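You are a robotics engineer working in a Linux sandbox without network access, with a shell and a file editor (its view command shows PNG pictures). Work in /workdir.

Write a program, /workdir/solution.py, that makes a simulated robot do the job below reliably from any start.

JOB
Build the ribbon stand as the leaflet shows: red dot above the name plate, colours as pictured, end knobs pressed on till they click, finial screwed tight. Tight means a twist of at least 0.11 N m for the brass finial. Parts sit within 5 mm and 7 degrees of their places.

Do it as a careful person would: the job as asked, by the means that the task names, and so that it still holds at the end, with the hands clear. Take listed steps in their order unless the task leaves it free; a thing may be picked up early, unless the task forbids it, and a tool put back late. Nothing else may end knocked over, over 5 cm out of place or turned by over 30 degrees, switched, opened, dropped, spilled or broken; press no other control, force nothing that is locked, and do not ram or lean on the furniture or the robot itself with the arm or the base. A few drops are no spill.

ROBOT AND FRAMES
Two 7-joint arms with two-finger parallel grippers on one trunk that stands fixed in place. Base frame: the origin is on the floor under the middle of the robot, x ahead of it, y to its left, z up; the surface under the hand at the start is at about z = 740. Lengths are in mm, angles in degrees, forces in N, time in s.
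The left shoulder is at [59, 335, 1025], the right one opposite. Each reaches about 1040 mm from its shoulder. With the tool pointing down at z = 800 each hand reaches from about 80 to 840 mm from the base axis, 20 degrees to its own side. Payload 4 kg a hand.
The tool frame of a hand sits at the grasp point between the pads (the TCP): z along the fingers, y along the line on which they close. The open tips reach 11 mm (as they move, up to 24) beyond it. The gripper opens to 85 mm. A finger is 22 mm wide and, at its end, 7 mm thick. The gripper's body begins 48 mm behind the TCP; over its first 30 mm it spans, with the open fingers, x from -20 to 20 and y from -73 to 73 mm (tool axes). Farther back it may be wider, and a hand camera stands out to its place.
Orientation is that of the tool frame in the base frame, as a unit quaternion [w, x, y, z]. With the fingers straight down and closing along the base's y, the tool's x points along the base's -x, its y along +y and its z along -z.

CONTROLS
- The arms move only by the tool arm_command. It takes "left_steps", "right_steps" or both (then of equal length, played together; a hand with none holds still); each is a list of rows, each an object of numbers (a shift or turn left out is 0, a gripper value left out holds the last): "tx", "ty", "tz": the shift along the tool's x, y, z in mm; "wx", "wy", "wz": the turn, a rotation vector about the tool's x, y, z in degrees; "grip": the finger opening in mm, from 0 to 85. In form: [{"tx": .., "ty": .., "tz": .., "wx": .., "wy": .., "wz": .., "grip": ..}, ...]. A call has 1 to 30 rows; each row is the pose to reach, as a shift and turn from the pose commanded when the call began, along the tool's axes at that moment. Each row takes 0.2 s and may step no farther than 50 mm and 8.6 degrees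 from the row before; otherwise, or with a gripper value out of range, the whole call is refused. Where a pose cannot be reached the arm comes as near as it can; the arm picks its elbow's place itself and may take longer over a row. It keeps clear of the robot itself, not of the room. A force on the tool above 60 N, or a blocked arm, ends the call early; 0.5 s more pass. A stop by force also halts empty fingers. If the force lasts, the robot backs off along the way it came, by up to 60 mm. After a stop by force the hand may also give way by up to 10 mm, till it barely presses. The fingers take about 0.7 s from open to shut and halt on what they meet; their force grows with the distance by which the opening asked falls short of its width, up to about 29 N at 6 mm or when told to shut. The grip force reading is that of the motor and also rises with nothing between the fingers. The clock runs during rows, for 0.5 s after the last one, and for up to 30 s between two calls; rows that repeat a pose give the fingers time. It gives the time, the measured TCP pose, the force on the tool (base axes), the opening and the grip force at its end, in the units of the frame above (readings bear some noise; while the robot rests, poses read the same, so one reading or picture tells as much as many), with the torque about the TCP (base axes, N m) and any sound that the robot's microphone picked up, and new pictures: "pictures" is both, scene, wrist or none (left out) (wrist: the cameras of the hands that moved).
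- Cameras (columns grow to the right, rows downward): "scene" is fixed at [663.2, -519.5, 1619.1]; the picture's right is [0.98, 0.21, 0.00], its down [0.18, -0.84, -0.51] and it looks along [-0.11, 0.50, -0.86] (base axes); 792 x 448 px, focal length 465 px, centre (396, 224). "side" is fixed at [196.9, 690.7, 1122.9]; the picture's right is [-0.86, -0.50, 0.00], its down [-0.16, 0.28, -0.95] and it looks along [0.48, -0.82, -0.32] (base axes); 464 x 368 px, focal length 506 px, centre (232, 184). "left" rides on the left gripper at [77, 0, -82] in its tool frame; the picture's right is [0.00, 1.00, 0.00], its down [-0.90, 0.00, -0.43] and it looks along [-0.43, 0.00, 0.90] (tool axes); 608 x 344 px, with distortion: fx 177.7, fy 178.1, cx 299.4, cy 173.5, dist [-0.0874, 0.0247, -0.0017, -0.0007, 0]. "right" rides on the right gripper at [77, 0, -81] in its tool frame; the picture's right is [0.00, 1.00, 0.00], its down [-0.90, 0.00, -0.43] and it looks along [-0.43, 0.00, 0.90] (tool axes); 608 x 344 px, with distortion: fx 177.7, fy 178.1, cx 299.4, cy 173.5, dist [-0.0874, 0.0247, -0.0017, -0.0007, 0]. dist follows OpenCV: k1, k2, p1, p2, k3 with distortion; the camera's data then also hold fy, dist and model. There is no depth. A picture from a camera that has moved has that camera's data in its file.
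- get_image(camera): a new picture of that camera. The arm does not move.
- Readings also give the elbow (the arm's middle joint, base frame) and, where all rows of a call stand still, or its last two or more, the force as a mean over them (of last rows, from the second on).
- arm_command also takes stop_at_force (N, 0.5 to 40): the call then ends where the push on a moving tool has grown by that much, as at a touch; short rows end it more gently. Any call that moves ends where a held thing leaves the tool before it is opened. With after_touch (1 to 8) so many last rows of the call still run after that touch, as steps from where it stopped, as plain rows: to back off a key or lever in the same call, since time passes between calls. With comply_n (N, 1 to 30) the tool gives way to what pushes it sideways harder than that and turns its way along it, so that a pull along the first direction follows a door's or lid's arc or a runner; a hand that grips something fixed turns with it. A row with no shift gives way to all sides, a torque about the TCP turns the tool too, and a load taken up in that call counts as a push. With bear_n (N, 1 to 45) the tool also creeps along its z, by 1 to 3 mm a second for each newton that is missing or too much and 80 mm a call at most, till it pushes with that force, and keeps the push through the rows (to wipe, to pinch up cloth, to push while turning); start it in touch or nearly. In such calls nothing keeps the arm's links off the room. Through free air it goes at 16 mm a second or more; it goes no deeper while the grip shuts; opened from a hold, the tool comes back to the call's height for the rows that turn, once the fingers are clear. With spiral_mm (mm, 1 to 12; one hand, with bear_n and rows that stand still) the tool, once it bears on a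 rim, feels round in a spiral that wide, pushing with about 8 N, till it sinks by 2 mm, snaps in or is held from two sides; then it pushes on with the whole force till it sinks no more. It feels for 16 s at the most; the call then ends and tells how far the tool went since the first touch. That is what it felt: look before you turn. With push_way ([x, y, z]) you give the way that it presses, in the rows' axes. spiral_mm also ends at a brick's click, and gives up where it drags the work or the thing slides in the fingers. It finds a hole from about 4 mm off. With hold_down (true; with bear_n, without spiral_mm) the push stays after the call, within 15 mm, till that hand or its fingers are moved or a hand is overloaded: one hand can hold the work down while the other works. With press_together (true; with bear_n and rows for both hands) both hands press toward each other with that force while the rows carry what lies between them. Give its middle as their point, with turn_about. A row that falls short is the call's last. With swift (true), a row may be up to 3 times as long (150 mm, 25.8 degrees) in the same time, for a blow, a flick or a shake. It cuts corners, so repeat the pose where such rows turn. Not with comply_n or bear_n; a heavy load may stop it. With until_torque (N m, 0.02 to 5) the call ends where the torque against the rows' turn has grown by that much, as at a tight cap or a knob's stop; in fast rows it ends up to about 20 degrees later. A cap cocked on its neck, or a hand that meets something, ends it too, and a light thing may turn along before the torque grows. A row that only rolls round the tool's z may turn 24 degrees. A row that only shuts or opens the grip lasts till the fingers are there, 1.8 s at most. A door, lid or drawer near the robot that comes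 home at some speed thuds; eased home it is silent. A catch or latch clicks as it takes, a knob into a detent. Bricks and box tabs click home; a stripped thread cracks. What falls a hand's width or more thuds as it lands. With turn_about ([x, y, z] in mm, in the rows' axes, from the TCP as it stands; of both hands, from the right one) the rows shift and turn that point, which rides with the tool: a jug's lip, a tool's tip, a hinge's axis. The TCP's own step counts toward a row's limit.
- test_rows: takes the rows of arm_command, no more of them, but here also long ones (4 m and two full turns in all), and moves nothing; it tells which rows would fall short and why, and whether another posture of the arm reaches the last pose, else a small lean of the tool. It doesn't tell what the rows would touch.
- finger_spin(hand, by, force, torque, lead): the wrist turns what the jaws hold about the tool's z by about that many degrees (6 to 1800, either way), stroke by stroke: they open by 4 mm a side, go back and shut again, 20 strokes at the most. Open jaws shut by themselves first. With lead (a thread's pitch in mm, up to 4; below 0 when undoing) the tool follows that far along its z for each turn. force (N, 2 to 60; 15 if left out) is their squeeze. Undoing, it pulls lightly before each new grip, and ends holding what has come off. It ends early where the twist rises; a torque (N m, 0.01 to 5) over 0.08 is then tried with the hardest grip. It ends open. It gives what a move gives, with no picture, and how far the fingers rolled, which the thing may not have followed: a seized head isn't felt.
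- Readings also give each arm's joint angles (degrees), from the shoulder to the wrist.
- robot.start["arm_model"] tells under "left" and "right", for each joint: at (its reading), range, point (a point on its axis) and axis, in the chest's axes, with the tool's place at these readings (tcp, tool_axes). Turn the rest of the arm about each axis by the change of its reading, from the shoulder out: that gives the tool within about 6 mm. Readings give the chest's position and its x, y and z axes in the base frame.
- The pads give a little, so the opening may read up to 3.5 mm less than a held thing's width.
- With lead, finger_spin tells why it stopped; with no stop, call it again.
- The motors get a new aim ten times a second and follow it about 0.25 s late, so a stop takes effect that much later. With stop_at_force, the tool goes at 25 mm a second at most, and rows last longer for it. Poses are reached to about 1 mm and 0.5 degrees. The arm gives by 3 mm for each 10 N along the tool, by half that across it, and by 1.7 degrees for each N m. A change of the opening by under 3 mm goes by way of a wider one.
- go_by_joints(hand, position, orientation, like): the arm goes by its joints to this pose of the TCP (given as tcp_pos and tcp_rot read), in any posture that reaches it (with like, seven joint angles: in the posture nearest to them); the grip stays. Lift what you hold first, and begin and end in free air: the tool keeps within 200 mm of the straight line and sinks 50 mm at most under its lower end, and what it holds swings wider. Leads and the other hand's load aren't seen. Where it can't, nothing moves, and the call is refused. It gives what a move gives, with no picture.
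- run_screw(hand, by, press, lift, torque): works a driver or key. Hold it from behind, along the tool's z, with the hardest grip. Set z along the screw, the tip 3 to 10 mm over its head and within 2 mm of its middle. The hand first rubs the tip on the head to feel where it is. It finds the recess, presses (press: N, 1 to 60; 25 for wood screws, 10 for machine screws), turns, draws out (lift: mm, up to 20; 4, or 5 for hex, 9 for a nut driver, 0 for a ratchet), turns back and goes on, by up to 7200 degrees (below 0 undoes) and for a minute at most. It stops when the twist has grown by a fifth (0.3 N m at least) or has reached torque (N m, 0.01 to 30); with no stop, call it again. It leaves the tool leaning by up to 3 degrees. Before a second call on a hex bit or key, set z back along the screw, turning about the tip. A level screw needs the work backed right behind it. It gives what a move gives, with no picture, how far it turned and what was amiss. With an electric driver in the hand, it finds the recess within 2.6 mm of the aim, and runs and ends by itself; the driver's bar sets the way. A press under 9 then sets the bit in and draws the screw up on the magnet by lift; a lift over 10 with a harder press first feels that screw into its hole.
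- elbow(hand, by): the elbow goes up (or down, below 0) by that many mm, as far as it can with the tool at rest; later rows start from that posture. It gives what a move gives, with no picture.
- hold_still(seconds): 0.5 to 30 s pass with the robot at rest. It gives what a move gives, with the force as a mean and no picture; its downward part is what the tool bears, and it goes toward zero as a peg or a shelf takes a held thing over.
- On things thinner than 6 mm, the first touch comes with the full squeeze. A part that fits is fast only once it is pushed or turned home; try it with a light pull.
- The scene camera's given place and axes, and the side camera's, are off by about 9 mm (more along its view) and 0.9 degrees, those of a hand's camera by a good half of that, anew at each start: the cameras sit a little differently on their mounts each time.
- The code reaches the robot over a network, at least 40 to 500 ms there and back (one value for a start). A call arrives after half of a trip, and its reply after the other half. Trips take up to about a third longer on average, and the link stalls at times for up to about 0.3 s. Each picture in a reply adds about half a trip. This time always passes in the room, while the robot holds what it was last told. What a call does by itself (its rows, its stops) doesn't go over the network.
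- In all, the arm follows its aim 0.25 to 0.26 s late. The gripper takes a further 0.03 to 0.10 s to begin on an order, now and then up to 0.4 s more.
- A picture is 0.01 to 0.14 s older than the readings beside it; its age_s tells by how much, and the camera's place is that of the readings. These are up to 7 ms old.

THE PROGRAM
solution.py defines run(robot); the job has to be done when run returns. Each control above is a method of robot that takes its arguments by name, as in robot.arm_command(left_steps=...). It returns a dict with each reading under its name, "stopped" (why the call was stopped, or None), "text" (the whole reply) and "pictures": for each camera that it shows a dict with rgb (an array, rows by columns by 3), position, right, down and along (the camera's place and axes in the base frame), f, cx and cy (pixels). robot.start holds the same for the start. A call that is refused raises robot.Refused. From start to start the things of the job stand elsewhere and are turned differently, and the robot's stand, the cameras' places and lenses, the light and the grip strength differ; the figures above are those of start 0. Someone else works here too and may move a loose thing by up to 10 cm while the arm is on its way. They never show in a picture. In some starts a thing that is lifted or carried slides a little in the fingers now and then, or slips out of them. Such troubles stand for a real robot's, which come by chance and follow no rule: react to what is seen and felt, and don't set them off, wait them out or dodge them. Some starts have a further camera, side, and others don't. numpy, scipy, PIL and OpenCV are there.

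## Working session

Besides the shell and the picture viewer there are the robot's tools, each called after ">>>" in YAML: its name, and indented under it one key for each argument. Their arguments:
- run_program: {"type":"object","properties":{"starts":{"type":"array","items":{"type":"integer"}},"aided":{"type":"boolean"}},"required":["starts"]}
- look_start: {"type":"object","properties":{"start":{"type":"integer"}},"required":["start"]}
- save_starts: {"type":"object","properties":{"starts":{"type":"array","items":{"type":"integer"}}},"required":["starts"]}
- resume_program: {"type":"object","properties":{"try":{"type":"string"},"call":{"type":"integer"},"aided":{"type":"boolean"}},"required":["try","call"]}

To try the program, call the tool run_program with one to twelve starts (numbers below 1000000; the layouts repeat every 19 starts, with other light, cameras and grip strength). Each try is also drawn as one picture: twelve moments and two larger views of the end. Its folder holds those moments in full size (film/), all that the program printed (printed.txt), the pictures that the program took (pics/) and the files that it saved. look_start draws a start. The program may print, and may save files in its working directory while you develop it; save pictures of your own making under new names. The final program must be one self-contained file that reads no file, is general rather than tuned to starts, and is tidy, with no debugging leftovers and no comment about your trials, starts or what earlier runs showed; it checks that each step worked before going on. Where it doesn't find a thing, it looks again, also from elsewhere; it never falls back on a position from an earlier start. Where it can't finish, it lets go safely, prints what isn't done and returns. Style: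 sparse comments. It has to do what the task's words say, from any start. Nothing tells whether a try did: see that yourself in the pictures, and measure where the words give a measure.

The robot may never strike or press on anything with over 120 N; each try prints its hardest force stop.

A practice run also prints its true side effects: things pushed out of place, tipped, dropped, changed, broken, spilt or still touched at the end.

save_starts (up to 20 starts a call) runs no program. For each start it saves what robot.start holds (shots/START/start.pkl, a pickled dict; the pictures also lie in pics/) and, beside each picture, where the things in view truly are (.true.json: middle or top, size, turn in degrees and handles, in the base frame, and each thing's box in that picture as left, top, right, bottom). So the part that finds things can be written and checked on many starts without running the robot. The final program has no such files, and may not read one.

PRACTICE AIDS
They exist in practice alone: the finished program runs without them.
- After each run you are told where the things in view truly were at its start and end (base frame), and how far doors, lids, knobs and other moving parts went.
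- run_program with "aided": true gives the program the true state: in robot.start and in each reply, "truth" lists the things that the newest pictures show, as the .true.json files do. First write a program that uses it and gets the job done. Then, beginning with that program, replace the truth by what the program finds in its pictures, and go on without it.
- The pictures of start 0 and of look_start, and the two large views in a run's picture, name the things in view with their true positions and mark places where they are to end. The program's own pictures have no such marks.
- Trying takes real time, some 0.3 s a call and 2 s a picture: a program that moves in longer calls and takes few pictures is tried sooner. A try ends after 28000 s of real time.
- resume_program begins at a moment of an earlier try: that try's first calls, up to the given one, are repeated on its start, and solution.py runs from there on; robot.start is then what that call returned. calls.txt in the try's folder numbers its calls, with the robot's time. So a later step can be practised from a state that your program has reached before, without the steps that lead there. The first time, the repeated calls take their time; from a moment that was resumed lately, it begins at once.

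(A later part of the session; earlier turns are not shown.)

```bash
cd /workdir && wc -l src/*.py devwrap.py && cat src/a_core.py src/b_shapes.py
```

```text
  223 src/a_core.py
  128 src/b_shapes.py
  178 src/c_view.py
  200 src/d_find.py
  163 src/e_arm.py
  191 src/f_plan.py
  414 src/g_job.py
   91 devwrap.py
 1588 total
"""Builds the ribbon stand: foot, post, finial, spool arms, spools, end knobs."""
import functools
import itertools

import cv2
import numpy as np
from scipy import ndimage
from scipy.sparse import csgraph
from scipy.spatial.transform import Rotation

X, Y, Z = np.eye(3)
DOWN = np.diag([-1.0, 1.0, -1.0])
TABLE = 740.0


class Trouble(Exception):
    """A step did not work out."""


class Lost(Trouble):
    """A thing has to be looked for."""

    def __init__(self, thing, why):
        super().__init__(f"the {thing} {why}")
        self.thing = thing


# ---------------------------------------------------------------- geometry

def vec(*values):
    return np.array(values, float)


def norm(v):
    return np.sqrt(np.einsum("...i,...i", v, v))


def unit(v):
    return v / np.maximum(norm(v), 1e-9)[..., None]


def cross(a, b):
    return vec(a[1] * b[2] - a[2] * b[1], a[2] * b[0] - a[0] * b[2], a[0] * b[1] - a[1] * b[0])


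def across(v, axis):
    return v - (v @ axis) * axis


def sin(degrees):
    return np.sin(np.radians(degrees))


def cos(degrees):
    return np.cos(np.radians(degrees))


def wrap(degrees, period=360):
    return (degrees + period / 2) % period - period / 2


def heading(v):
    return np.degrees(np.arctan2(v[1], v[0]))


def angle(a, b):
    return np.degrees(np.arccos(np.clip(unit(a) @ unit(b), -1, 1)))


def turn(rotvec):
    return cv2.Rodrigues(np.radians(np.asarray(rotvec, float)))[0]


def turn_of(R):
    return Rotation.from_matrix(R).as_rotvec(degrees=True)


def swing(a, b):
    """The shortest turn that takes direction a to direction b."""
    axis = cross(a, b)
    if norm(axis) < 1e-6:
        axis = cross(a, X if abs(a[0]) < 0.9 else Y)
    return turn(unit(axis) * angle(a, b))


def leaning(yaw, tilt=0):
    """Tool axes with the camera uppermost, on the side opposite to yaw."""
    return turn(yaw * Z) @ turn(tilt * Y) @ DOWN


class Pose:
    def __init__(self, p=(0, 0, 0), R=np.eye(3)):
        self.p, self.R = np.array(p, float), R

    def __matmul__(self, other):
        return Pose(self.p + self.R @ other.p, self.R @ other.R)

    def inverse(self):
        return Pose(-self.p @ self.R, self.R.T)

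    def out(self, points):
        return np.asarray(points, float) @ self.R.T + self.p

    def into(self, points):
        return (points - self.p) @ self.R

    def shifted(self, shift):
        return Pose(self.p + shift, self.R)

    def turned(self, R, about):
        return Pose(about + R @ (self.p - about), R @ self.R)

    def toward(self, other, share):
        twist = turn_of(self.R.T @ other.R)
        return Pose(self.p + share * (other.p - self.p), self.R @ turn(share * twist))

    def apart(self, other):
        """The distance and the angle between two poses."""
        return norm(other.p - self.p), np.degrees(np.arccos(np.clip((np.sum(self.R * other.R) - 1) / 2, -1, 1)))

    @property
    def axis(self):
        return self.R[:, 2]


class Box:
    def __init__(self, xs, ys, zs):
        low, high = np.sort(np.array([xs, ys, zs], float)).T
        self.middle, self.half = (low + high) / 2, (high - low) / 2

    def distance(self, points):
        d = np.abs(points - self.middle) - self.half
        return norm(np.maximum(d, 0)) + np.minimum(d.max(-1), 0)

    def hides(self, eye, points, grow):
        ray = points - eye + 1e-9
        a = (self.middle - self.half - grow - eye) / ray
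        b = (self.middle + self.half + grow - eye) / ray
        return np.maximum(np.minimum(a, b).max(-1), 0) < np.minimum(np.maximum(a, b).min(-1), 1)

    def lines(self):
        corners = [vec(*signs) for signs in itertools.product((-1, 1), repeat=3)]
        return [line(self.middle + a * self.half, self.middle + b * self.half)
                for a, b in itertools.combinations(corners, 2) if a @ b == 1]

    def outline(self, eye):
        return []


class Cone:
    """A cone's frustum about the z axis."""

    def __init__(self, z0, z1, r0, r1=None):
        self.z0, self.z1, self.r0 = z0, z1, r0
        self.r1 = r0 if r1 is None else r1
        self.slope = (self.r1 - r0) / (z1 - z0)

    def radius(self, z):
        return self.r0 + self.slope * (z - self.z0)

    def distance(self, points):
        z = points[..., 2]
        side = norm(points[..., :2]) - self.radius(np.clip(z, self.z0, self.z1))
        end = np.maximum(self.z0 - z, z - self.z1)
        return np.hypot(np.maximum(side, 0), np.maximum(end, 0)) + np.minimum(np.maximum(side, end), 0)

    def hides(self, eye, points, grow):
        ray = points - eye + 1e-9
        a, b = (self.z0 - grow - eye[2]) / ray[..., 2], (self.z1 + grow - eye[2]) / ray[..., 2]
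        first, last = np.maximum(np.minimum(a, b), 0), np.minimum(np.maximum(a, b), 1)
        r, dr = self.radius(eye[2]) + grow * np.hypot(1, self.slope), self.slope * ray[..., 2]
        square = norm(ray[..., :2]) ** 2 - dr ** 2 + 1e-9
        linear = ray[..., :2] @ eye[:2] - r * dr
        t = np.stack([first, last, np.minimum(np.maximum(-linear / square, first), last)])
        return (first < last) & ((square * t * t + 2 * linear * t).min(0) + eye[:2] @ eye[:2] < r * r)

    def outline(self, eye):
        ratio = self.radius(eye[2]) / max(norm(eye[:2]), 1e-6)
        if abs(ratio) >= 1 or self.z1 - self.z0 < 2.5:
            return []
        sides = [heading(eye) + sign * np.degrees(np.arccos(ratio)) for sign in (-1, 1)]
        return [line((self.r0 * cos(a), self.r0 * sin(a), self.z0),
                     (self.r1 * cos(a), self.r1 * sin(a), self.z1)) for a in sides]


class Placed:
    """A solid in a frame of its own."""

    def __init__(self, solid, pose):
        self.solid, self.pose = solid, pose

    def distance(self, points):
        return self.solid.distance(self.pose.into(points))

    def hides(self, eye, points, grow):
        return self.solid.hides(self.pose.into(eye), self.pose.into(points), grow)

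    def outline(self, eye):
        return []


def line(a, b):
    """Edge samples as rows of point and tangent."""
    a, b = vec(*a), vec(*b)
    n = int(np.clip(norm(b - a) / 2, 2, 40))
    points = a + ((np.arange(n) + 0.5) / n)[:, None] * (b - a)
    return np.hstack([points, np.tile(unit(b - a), (n, 1))])


def ring(middle, radius, u=X, v=Y):
    a = np.linspace(0, 360, int(np.clip(radius * 3.5, 16, 64)), endpoint=False)[:, None]
    return np.hstack([vec(*middle) + radius * (cos(a) * u + sin(a) * v), cos(a) * v - sin(a) * u])


def grid(xs, ys, zs):
    return np.stack(np.meshgrid(xs, ys, zs, indexing="ij"), -1).reshape(-1, 3).astype(float)


def frame(xs, ys, z):
    corners = [(xs[0], ys[0], z), (xs[1], ys[0], z), (xs[1], ys[1], z), (xs[0], ys[1], z)]
    return [line(a, b) for a, b in zip(corners, corners[1:] + corners[:1])]


# ---------------------------------------------------------------- the parts

class Shape:
    """Solids for sight and clearance, the edges and tints that show, and the ways to lie."""

    def __init__(self, name, solids, edges=(), length=0.0, radius=0.0, tints=(), rests=(), twins=()):
        self.name, self.solids, self.edges = name, solids, np.vstack([np.zeros((0, 6)), *edges])
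        self.length, self.radius, self.tints = length, radius, tints
        self.round = all(isinstance(solid, Cone) for solid in solids)
        self.rests = [Pose(TABLE * Z)] + [Pose((TABLE + height) * Z, turn(by)) @ Pose(-length / 2 * Z)
                                          for by, height in rests]
        self.twins = [Pose().turned(turn(180 * axis), length / 2 * Z) for axis in twins]


def lathed(name, cones, rings, **more):
    cones = [Cone(*cone) for cone in cones]
    return Shape(name, cones, [ring((0, 0, z), r) for z, r in rings], cones[-1].z1,
                 max(cone.r0 for cone in cones), **more)


# The stand's frame: x along the arms, the name plate and the red dot toward -y.
# As the leaflet shows it: colour, side and the hole's height on the post.
PEGS = (("red", -1, 68.0), ("gold", 1, 104.0), ("blue", -1, 146.0), ("pink", 1, 182.0))
PLATE, SOCKET, POST_TOP, DOT = 12.0, 42.0, 205.0, 124.3
TENON, SHOULDER = 30.0, 70.0

_slab, _socket = Box((-75, 75), (-55, 55), (0, PLATE)), Box((-27.5, 27.5), (-21.5, 21.5), (PLATE, 38.5))
_rims = _slab.lines() + frame((-27.5, 27.5), (-21.5, 21.5), SOCKET) + frame((-20.5, 20.5), (-14.5, 14.5), 38.5)
_label = frame((-36, 36), (-48, -29), PLATE + 0.5)
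FOOT = Shape("foot", [_slab, _socket], [rim[1::3] for rim in _rims] + _label + 2 * _label[1::2],
             SOCKET, 93, ["iron"], twins=[Z])
_beam = Box((-20, 20), (-14, 14), (0, POST_TOP))
POST = Shape("post", [_beam, Cone(POST_TOP, 216, 2.8)],
             _beam.lines() + [ring((20 * side, 0, z), 5.9, Y, Z) for _, side, z in PEGS]
             + [ring((0, -14, DOT), 9, X, Z)], 216, 25, ["beech"], [(90 * X, 14), (90 * Y, 20)], [X, Y, Z])
_block = Box((-57, 57), (-57, 57), (0, 30))
HOLDER = Shape("holder", [_block], _block.lines(), 30, 81, ["beech"])
_page = Pose((0, -96, 1), turn(-28 * X))
LEAFLET = Shape("leaflet", [Box((-210, 210), (-93, 96), (1, 6)), Placed(Box((-210, 210), (0, 2), (0, 299)), _page)],
                [line(*_page.out(ends)) for ends in ([(-210, 0, 0), (210, 0, 0)], [(-210, 0, 0), (-210, 0, 200)],
                                                     [(210, 0, 0), (210, 0, 200)])], 265, 232, ["paper"])
ARM = lathed("arm", [(0, 2, 4.2, 6), (2, TENON, 6), (TENON, 69, 7.5), (69, SHOULDER, 7.5, 6.5), (SHOULDER, 82, 4)],
             [(1.5, 6), (TENON, 7.5), (69, 7.5), (81.5, 3.8)], tints=["walnut"], rests=[(90 * Y, 7.5)], twins=[X])
SPOOL = lathed("spool", [(0, 1.5, 28), (1.5, 28.5, 25), (28.5, 30, 28)], [(0, 28.1), (0, 7.9), (30, 28.1), (30, 7.9)],
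               tints=["white", "red", "gold", "blue", "pink"], rests=[(90 * Y, 28)])
KNOB = lathed("knob", [(0, 17, 14), (17, 21, 14, 8.5)], [(0, 14), (17, 14), (0, 4.1)],
              tints=["white"], rests=[(90 * Y, 14)], twins=[X])
FINIAL = lathed("finial", [(0, 11, 9), (11, 15, 9, 14.5), (15, 25, 14.5), (25, 32, 14.5, 9), (32, 36, 9, 1)],
                [(0, 9), (15, 14.5), (25, 14.5)], tints=["brass"], rests=[(74 * Y, 14), (-74 * Y, 14)])


class Thing:
    def __init__(self, shape, pose, colour=None):
        self.shape, self.pose, self.colour = shape, pose, colour

    def __str__(self):
        return f"{self.colour} {self.shape.name}" if self.colour else self.shape.name

    @property
    def middle(self):
        return self.pose.p + self.shape.length / 2 * self.pose.axis

    @property
    def bulk(self):
        return np.hypot(self.shape.length / 2, self.shape.radius)

    @property
    def upright(self):
        return self.pose.axis[2] > 0.9

    @property
    def balls(self):
        points = self.pose.out(self.shape.edges[::7, :3])
        return np.c_[points, np.zeros(len(points))]

    def at(self, pose):
        return Thing(self.shape, pose, self.colour)

    def distance(self, points):
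        local = self.pose.into(points)
        return np.min([solid.distance(local) for solid in self.shape.solids], 0)

    def hides(self, eye, points, grow):
        way, bulk = self.middle - eye, self.bulk + max(grow, 0)
        hidden = (unit(points - eye) @ way) ** 2 > way @ way - bulk ** 2
        if hidden.any():
            eye, local = self.pose.into(eye), self.pose.into(points[hidden])
            hidden[hidden] = np.any([solid.hides(eye, local, grow) for solid in self.shape.solids], 0)
        return hidden

    def edges(self, eye):
        """Points and tangents of the edges that face the eye."""
        local = self.pose.into(eye)
        rows = np.vstack([self.shape.edges] + [e for s in self.shape.solids for e in s.outline(local)])
        points, tangents = self.pose.out(rows[:, :3]), rows[:, 3:] @ self.pose.R.T
        shown = ~self.hides(eye, points, -0.25)
        return points[shown], tangents[shown]


def tip_reach(opening):
    """How far the finger tips reach beyond the TCP."""
    return np.sqrt(57.15 ** 2 - (opening / 2 - 4.9) ** 2) - 32.5


@functools.lru_cache(None)
def hand_balls(opening):
    """Balls, as middle and radius in the tool frame, that cover the gripper, its camera and the wrist."""
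    tip, half = tip_reach(opening), opening / 2
    balls = [(0, 0, -88, 42), (0, 0, -125, 44), (0, 0, -165, 46), (0, 0, -205, 48), (0, 0, -250, 52),
             (0, 0, -310, 64), (78, 0, -101, 27), (50, 0, -112, 22), (-44, 0, -101, 27)]
    for s in (-1, 1):
        balls += [(x, s * (half + 4), tip - back, 4.5) for x in (-7, 7) for back in (4, 15, 28)]
        balls += [(0, s * (half + 8), tip - back, 8.5) for back in (14, 28)]
        balls += [(0, s * (half + 13), tip - 54, 22), (0, s * (half / 2 + 31), -66, 24), (58, s * 25, -152, 30)]
    return np.array(balls, float)


def gripper(pose, opening):
    tip, half = tip_reach(opening), opening / 2
    solids = [Box((-20, 20), (-66, 66), (-100, -48)), Box((-32, 32), (-40, 40), (-100, -58))]
    for s in (-1, 1):
        solids += [Box((-11, 11), (s * half, s * (half + 7)), (tip - 38, tip)),
                   Box((-9, 9), (s * half, s * (half + 14)), (tip - 38, tip - 5)),
                   Box((-19, 19), (s * (half - 2), s * (half + 32)), (-60, tip - 37)),
                   Box((-19, 19), (s * max(half - 16, 0), s * half), (-60, tip - 47))]
    return Thing(Shape("gripper", solids, radius=125), pose)
```

```bash
cd /workdir && cat src/c_view.py src/d_find.py
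```

```text
# ---------------------------------------------------------------- seeing

# Tints against the table's: logs of red/green, blue/green and green, then their spreads.
TINTS = {"table": ((0, 0, 0), (0.09, 0.08, 0.9)), "iron": ((0.22, 0.02, -0.5), (0.09, 0.09, 0.55)),
         "white": ((0.24, 0, 0.65), (0.1, 0.12, 0.5)), "paper": ((0.24, -0.03, 0.55), (0.1, 0.12, 0.7)),
         "beech": ((0.4, -0.29, 0.35), (0.17, 0.2, 0.8)), "walnut": ((0.54, -0.26, 0), (0.2, 0.18, 1.1)),
         "brass": ((0.45, -0.75, 0.1), (0.2, 0.33, 1.0)), "red": ((1.3, 0.15, -1.1), (0.7, 0.3, 1.2)),
         "gold": ((0.47, -0.65, -0.3), (0.2, 0.45, 1.0)), "blue": ((-0.25, 0.55, -0.6), (0.45, 0.35, 1.0)),
         "pink": ((0.6, 0.15, -0.2), (0.22, 0.15, 0.9))}


def sample(image, pixels):
    flat = np.ascontiguousarray(pixels, np.float32).reshape(-1, 2)
    padded = np.zeros((len(flat) // 512 + 1, 512, 2), np.float32)
    padded.reshape(-1, 2)[:len(flat)] = flat
    values = cv2.remap(image, padded, None, cv2.INTER_LINEAR, borderMode=cv2.BORDER_REPLICATE)
    return values.reshape((-1,) + image.shape[2:])[:len(flat)].reshape(pixels.shape[:-1] + image.shape[2:])


class Mount:
    """How a camera truly sits, relative to where it is said to sit."""

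    def __init__(self):
        self.pose, self.lever, self.ground = Pose(), None, None


class View:
    def __init__(self, picture, mount, blinds=(), tool=None):
        axes = np.array([picture["right"], picture["down"], picture["along"]], float).T
        self.said = Pose(picture["position"], Rotation.from_matrix(axes).as_matrix())
        if tool is not None:
            if mount.lever is None:
                mount.lever = self.said.into(tool.p)
            self.said.p = tool.p - self.said.R @ mount.lever
        self.mount, self.blinds = mount, list(blinds)
        self.focal = vec(picture["f"], picture.get("fy", picture["f"]))
        self.centre = vec(picture["cx"], picture["cy"]) - 0.5
        self.lens = picture.get("dist", np.zeros(5))
        self.rgb = cv2.GaussianBlur(np.asarray(picture["rgb"], np.float32), (0, 0), 0.6)
        self.vivid = 2 * self.rgb - self.rgb.mean(-1, keepdims=True)
        self.size = vec(*self.rgb.shape[1::-1])
        self.tint, self.likenesses = None, {}

    @property
    def pose(self):
        return self.said @ self.mount.pose

    def project(self, points):
        local = self.pose.into(points)
        depth = np.maximum(local[..., 2], 0.2 * norm(local))
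        x, y = local[..., 0] / depth, local[..., 1] / depth
        k1, k2, p1, p2, k3 = self.lens
        r = x * x + y * y
        gain = 1 + r * (k1 + r * (k2 + r * k3))
        bent = np.stack([x * gain + 2 * p1 * x * y + p2 * (r + 2 * x * x),
                         y * gain + 2 * p2 * x * y + p1 * (r + 2 * y * y)], -1)
        return np.where(local[..., 2:] > 5, bent * self.focal + self.centre, -1e3)

    def shows(self, points, others=(), border=4):
        pixels = self.project(points)
        shown = np.all((pixels > border) & (pixels < self.size - 1 - border), -1)
        eye = self.pose.p
        for things, grow in ((self.blinds, 1.5), (others, 0.5)):
            for thing in things:
                shown[shown] = ~thing.hides(eye, points[shown], grow)
        return shown

    def balance(self, points):
        """Takes the commonest tint at these points of the table as the one to compare with."""
        red, green, blue = cv2.split(np.log(self.rgb + 6))
        tint = cv2.merge([red - green, blue - green, green])
        if len(points) > 60 or self.mount.ground is None:
            found = sample(tint, self.project(points))
            ground = np.median(found, 0)
            for _ in range(6):
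                off = norm((found - ground)[:, :2])
                ground = np.median(found[off <= np.median(off)], 0)
            self.mount.ground = ground
        self.tint = tint - self.mount.ground

    def likeness(self, tints):
        """A picture of how much each pixel looks like one of these tints."""
        for name in set(tints) - set(self.likenesses):
            middle, spread = np.float32(TINTS[name])
            self.likenesses[name] = 1 / (1 + norm((self.tint - middle) / spread) ** 4)
        return np.max([self.likenesses[name] for name in tints], 0)

    def edges(self, thing, others=()):
        """A thing's edge points in sight, with their pixels and their normals in the picture."""
        points, tangents = thing.edges(self.pose.p)
        shown = self.shows(points, [other for other in others if other is not thing])
        points, tangents = points[shown], tangents[shown]
        pixels = self.project(points)
        along = unit(self.project(points + 0.2 * tangents) - pixels)
        return points, pixels, along[:, ::-1] * (1, -1)

    def steps(self, pixels, normals, reach):
        """Offset along each normal to the likeliest step in colour, and that step's strength."""
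        offsets = np.arange(-reach - 1, reach + 1.01, 0.5)
        strip = sample(self.vivid, pixels[:, None] + offsets[:, None] * normals[:, None])
        rise = norm(strip[:, 2:] - strip[:, :-2])
        before, here, after = rise[:, :-2], rise[:, 1:-1], rise[:, 2:]
        strength = here / np.sqrt(strip[:, 2:-2].mean(-1) + 20) * ((here >= before) & (here > after))
        merit = np.sqrt(np.minimum(strength, 4)) * np.exp(-0.7 * (offsets[2:-2] / reach) ** 2)
        best = np.arange(len(pixels)), merit.argmax(1)
        bend = np.minimum(before[best] - 2 * here[best] + after[best], -1e-6)
        fraction = np.clip((before[best] - after[best]) / (2 * bend), -0.5, 0.5)
        return offsets[2:-2][best[1]] + 0.5 * fraction, strength[best]


def evidence(thing, views, others):
    """How many of a thing's edge points in sight lie on an edge in the pictures, and how many there are."""
    hits = count = 0
    for view in views:
        points, pixels, normals = view.edges(thing, others)
        if len(points):
            slack = max(1.0, 0.8 * view.focal[0] / norm(thing.middle - view.pose.p))
            miss, strength = view.steps(pixels, normals, 1.5)
            at = pixels + miss[:, None] * normals
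            over, along = (norm(sample(view.vivid, at + v) - sample(view.vivid, at - v))
                           for v in (0.7 * normals, normals[:, ::-1] * (0.7, -0.7)))
            hits += np.sum(np.clip((strength - 0.25) / 0.4, 0, 1) * (abs(miss) < slack) * (along < 0.45 * over))
            count += len(points)
    return hits, count


def agreement(thing, views, others):
    hits, count = evidence(thing, views, others)
    return hits / max(count, 20)


def freedoms(shifts=(), turns=(), mm=30.0, degrees=30.0):
    """Columns of the motions that a fit may use, each as long as is likely."""
    columns = [np.r_[mm * np.asarray(v), 0, 0, 0] for v in shifts]
    columns += [np.r_[0, 0, 0, np.radians(degrees) * np.asarray(v)] for v in turns]
    return np.array(columns).reshape(-1, 6).T


def fit(bodies, views, others=(), reaches=(5, 3, 2, 1.5), mounts=()):
    """Moves bodies, each (things, freedoms), and camera mounts till the edges match the views."""
    slack = freedoms((X, Y, Z), (X, Y, Z), 6, 1.5)
    starts = np.cumsum([0] + [free.shape[1] for _, free in bodies] + [6] * len(mounts))
    others = list(others) + [t for things, _ in bodies for t in things if t not in others]
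    total = np.zeros(starts[-1])
    for reach in reaches:
        slopes, misses, trusts = [], [], []
        for view, (k, (things, free)) in itertools.product(views, enumerate(bodies)):
            points, pixels, normals = map(np.vstack, zip(*[view.edges(t, others) for t in things]))
            if len(points) < 4:
                continue
            miss, strength = view.steps(pixels, normals, reach)
            pull = np.stack([((view.project(points + 0.1 * v) - pixels) * normals).sum(1) / 0.1
                             for v in (X, Y, Z)], 1)
            slope = np.zeros((len(points), len(total)))
            slope[:, starts[k]:starts[k + 1]] = np.hstack([pull, np.cross(points - things[0].middle, pull)]) @ free
            if view.mount in mounts:
                at, camera = starts[len(bodies) + mounts.index(view.mount)], view.pose
                slope[:, at:at + 6] = -np.hstack([pull @ camera.R, np.cross(points - camera.p, pull) @ camera.R]) @ slack
            slopes.append(slope)
            misses.append(miss)
            trusts.append(np.clip((strength - 0.3) / 1.7, 0, 1))
        if not slopes:
            return
        slope, miss, trust = np.vstack(slopes), np.concatenate(misses), np.concatenate(trusts)
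        step = np.zeros(len(total))
        for spread in reach * vec(1, 0.6, 0.4, 0.3, 0.25, 0.25):
            weighed = slope.T * (trust / (1 + ((miss - slope @ step) / spread) ** 2))
            step = np.linalg.solve(weighed @ slope + np.eye(len(total)), weighed @ miss - total)
        total += step
        for k, (things, free) in enumerate(bodies):
            motion, about = free @ step[starts[k]:starts[k + 1]], things[0].middle
            for thing in things:
                thing.pose = thing.pose.turned(turn(np.degrees(motion[3:])), about).shifted(motion[:3])
        for mount, at in zip(mounts, starts[len(bodies):]):
            motion = slack @ step[at:at + 6]
            mount.pose = mount.pose @ Pose(motion[:3], turn(np.degrees(motion[3:])))


def resting(thing):
    """The freedoms of a thing that stands or lies somewhere."""
    if abs(thing.pose.axis[2]) > 0.9:
        return freedoms((X, Y), () if thing.shape.round else (Z,))
    return np.hstack([freedoms((X, Y), (Z,)), freedoms((Z,), (unit(np.cross(Z, thing.pose.axis)),), 1.0, 3)])


def face(thing, views, others):
    """Of the poses that have nearly the same outline, takes the one whose marks show."""
    options = [thing.at(thing.pose @ twin) for twin in [Pose()] + thing.shape.twins]
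    options = [o for o in options if o.pose.axis[2] > -0.9 or o.shape is KNOB]
    others = [other for other in others if other is not thing]
    for option in options:
        fit([([option], resting(option))], views, others, (4, 3, 2, 1.5))
    thing.pose = max(options, key=lambda option: np.dot(evidence(option, views, others), (1, -0.45))).pose


def best_views(thing, views, others, count):
    def worth(view):
        points = thing.pose.out(thing.shape.edges[::9, :3])
        return view.shows(points, [o for o in others if o is not thing]).mean() / norm(thing.middle - view.pose.p)
    return sorted(views, key=worth, reverse=True)[:count]


class Search:
    """Looks for things by laying the views over each other at several heights above the table."""
    CELL, HEIGHTS = 4.0, (5, 13, 27, 90, 170)

    def __init__(self, views, screens=(), low=(160, -860), high=(1140, 860)):
        self.views, self.screens, self.layers = views, list(screens), {}
        self.xs, self.ys = (np.arange(low[k], high[k], self.CELL) for k in (0, 1))
        self.cells = grid(self.xs, self.ys, [TABLE]).reshape(len(self.xs), -1, 3)

    def lay(self, view, height):
        cells = grid(self.xs[::3], self.ys[::3], [TABLE + height])
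        coarse = np.float32(np.c_[view.project(cells), view.shows(cells, self.screens)]).reshape(len(self.xs[::3]), -1, 3)
        fine = cv2.warpAffine(coarse, 3.0 * np.eye(2, 3), (len(self.ys), len(self.xs)))
        return fine[..., :2].copy(), np.float32(fine[..., 2] > 0.999)

    def layer(self, height, tints):
        if height not in self.layers:
            self.layers[height] = [self.lay(view, height) for view in self.views]
        total, weight = 0, 0.5
        for view, (pixels, shown) in zip(self.views, self.layers[height]):
            total = total + shown * cv2.remap(view.likeness(tints), pixels, None, cv2.INTER_LINEAR)
            weight = weight + shown
        return total / weight

    def table(self):
        patches, count = ndimage.label(ndimage.binary_opening(self.layer(0, ["table"]) > 0.35, iterations=2))
        if not count:
            raise Trouble("the table is not to be seen")
        top = patches == 1 + np.bincount(patches.ravel())[1:].argmax()
        return Table(*cv2.minAreaRect(np.float32(self.cells[top][:, :2])))

    def response(self, thing, layers):
        """How well each cell, taken as the thing's place, has its tint inside and another around."""
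        span = self.CELL * np.arange(-np.ceil((thing.bulk + 16) / self.CELL), 1)
        span = np.r_[span, -span[-2::-1]]
        cuts = {h: (thing.distance(grid(span, span, [TABLE + h])) < 0).reshape(len(span), -1) for h in layers}
        away = self.CELL * ndimage.distance_transform_edt(~np.any(list(cuts.values()), 0))
        around = (away > 6) & (away < 18)
        total = sum(cv2.filter2D(layers[h], -1, np.float32(cut - around * cut.sum() / around.sum()))
                    for h, cut in cuts.items() if cut.any())
        return total / np.sum(list(cuts.values()))

    def seeds(self, shape, rests, allowed, count):
        """The likeliest poses of a shape, each with how well its tint matches."""
        yaws = range(-140, -39, 4) if shape is LEAFLET else range(0, 180, 12)
        poses = [Pose(R=turn(yaw * Z)) @ rest for rest in rests
                 for yaw in ([0] if shape.round and rest.axis[2] > 0.9 else yaws)]
        if shape is LEAFLET:
            layers = {5: 1 - self.layer(5, ["table"])}
        else:
            layers = {h: self.layer(h, shape.tints) for h in self.HEIGHTS if h < max(shape.length, 28)}
        responses = np.array([self.response(Thing(shape, pose), layers) for pose in poses])
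        best = responses.max(0)
        peaks = np.argwhere((best == ndimage.maximum_filter(best, 7)) & (best > 0.08) & allowed)
        peaks = sorted(map(tuple, peaks), key=lambda cell: -best[cell])[:count]
        return [(best[i, j], Thing(shape, poses[responses[:, i, j].argmax()].shifted(self.cells[i, j] * (1, 1, 0))))
                for i, j in peaks]


class Table:
    def __init__(self, middle, size, yaw):
        if abs(wrap(yaw, 180)) > 45:
            size = size[::-1]
        self.pose, self.half = Pose((*middle, TABLE), turn(wrap(yaw, 90) * Z)), vec(*size) / 2

    @property
    def bounds(self):
        reach = np.abs(self.pose.R[:2, :2]) @ self.half + 30
        return self.pose.p[:2] - reach, self.pose.p[:2] + reach

    def inside(self, points):
        """How far within the table's edge the points are."""
        return (self.half - np.abs(self.pose.into(points)[..., :2])).min(-1)

    def room(self, points):
        """How far the points are from what stands behind and beside the table."""
        local = self.pose.into(points)
        return np.minimum(self.half[0] - local[..., 0], self.half[1] - np.abs(local[..., 1]))

    def spots(self, step, margin):
        xs, ys = (np.arange(margin - half, half - margin, step) for half in self.half)
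        return self.pose.out(grid(xs, ys, [0]))


class Scene:
    """Where everything is."""
    KIT = ((LEAFLET, 1), (HOLDER, 1), (POST, 1), (FOOT, 1), (SPOOL, 4), (KNOB, 4), (FINIAL, 1))

    def __init__(self):
        self.table, self.things = Table((520, 0), (280, 1040), 0), []

    def all(self, shape):
        return [thing for thing in self.things if thing.shape is shape]

    def one(self, shape):
        return self.all(shape)[0]

    def besides(self, *things):
        return [thing for thing in self.things if thing not in things]

    def balance(self, view):
        spots = self.table.spots(20, 20)
        view.balance(spots[view.shows(spots, self.things)])

    def find(self, search, shape, rests, others, count=1):
        """Up to count things of a shape that are none of the others, the surest first."""
        allowed = self.table.inside(search.cells) > min(0.6 * shape.radius, 80)
        for other in others:
            if other.shape not in (FOOT, HOLDER):
                near = norm(search.cells - other.middle) < other.bulk + 20
                allowed[near] &= other.distance(search.cells[near] + 5 * Z) > 3
        rated = []
        for tint, seed in search.seeds(shape, rests, allowed, 2 * count + 1):
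            views = best_views(seed, search.views, others, 5)
            for yaw in {POST: (0, 45, 90, 135), FOOT: (0, 180)}.get(shape, [0]) if seed.upright else [0]:
                thing = seed.at(seed.pose @ Pose(R=turn(yaw * Z)))
                fit([([thing], resting(thing))], views, others, (5, 3, 2, 1.5) if shape.round else (8, 5, 3, 2, 1.5))
                rated.append((agreement(thing, views, others), tint, thing))
        found = []
        for edges, tint, thing in sorted(rated, key=lambda r: -r[0] * r[1]):
            if edges > 0.42 and all(f.distance(thing.middle) > 5 for f in found) and len(found) < count:
                face(thing, best_views(thing, search.views, others, 8), others)
                found.append(thing)
        return found

    def take_stock(self, views):
        """Finds the whole kit, and from it how the hands' cameras sit."""
        mounts = list({view.mount: None for view in views})
        search = Search(views)
        on_table = search.table().inside(search.cells) > 10
        marks = [thing for shape, count in ((KNOB, 4), (SPOOL, 3), (HOLDER, 1), (FOOT, 1))
                 for _, thing in search.seeds(shape, shape.rests[:1], on_table, count)]
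        fit([([thing], resting(thing)) for thing in marks], views, (), (7, 5, 3, 2), mounts)
        search = Search(views)
        self.table, self.things = search.table(), []
        for shape, count in self.KIT:
            found = self.find(search, shape, shape.rests[:1], self.things, count)
            if len(found) < count:
                raise Trouble(f"a {shape.name} is not to be seen")
            self.things += found
            if shape in (LEAFLET, POST):
                search = Search(views, self.things, *self.table.bounds)
            if shape is HOLDER:
                self.things += [Thing(ARM, found[0].pose @ Pose(p)) for p in grid((-35, 35), (-35, 35), [8])]
        marks = [thing for thing in self.things if thing.shape in (SPOOL, KNOB, HOLDER, POST)]
        fit([([thing], resting(thing)) for thing in marks], views, self.things, (2, 1.5, 1.5), mounts)
        for thing in self.besides(*marks):
            fit([([thing], resting(thing))], views, self.things, (2, 1.5))
        self.name_colours(views)

    def ribbon(self, spool, views):
        """How much a spool's ribbon looks like each of the leaflet's colours."""
        points = spool.pose.out(np.vstack([ring((0, 0, z), 25.8)[:, :3] for z in (8, 15, 22)]))
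        total = np.full(len(PEGS), 1e-3)
        for view in views:
            pixels = view.project(points[view.shows(points, self.things)])
            total += [np.sum(sample(view.likeness([colour]), pixels) ** 2) for colour, _, _ in PEGS]
        return total / total.sum()

    def name_colours(self, views):
        looks = {spool: self.ribbon(spool, views) for spool in self.all(SPOOL)}
        order = max(itertools.permutations(looks), key=lambda spools: sum(looks[s][k] for k, s in enumerate(spools)))
        for spool, (colour, _, _) in zip(order, PEGS):
            spool.colour = colour

    def clearance(self, balls, ignoring=()):
        """Each ball's distance from the things and the walls."""
        points, radii = balls[:, :3], balls[:, 3]
        gaps = np.minimum(self.table.room(points) - radii, 60) if self.things else np.full(len(balls), 60.0)
        for thing in self.besides(*ignoring):
            near = norm(points - thing.middle) < thing.bulk + radii + gaps
            if near.any():
                gaps[near] = np.minimum(gaps[near], thing.distance(points[near]) - radii[near])
        return gaps
```

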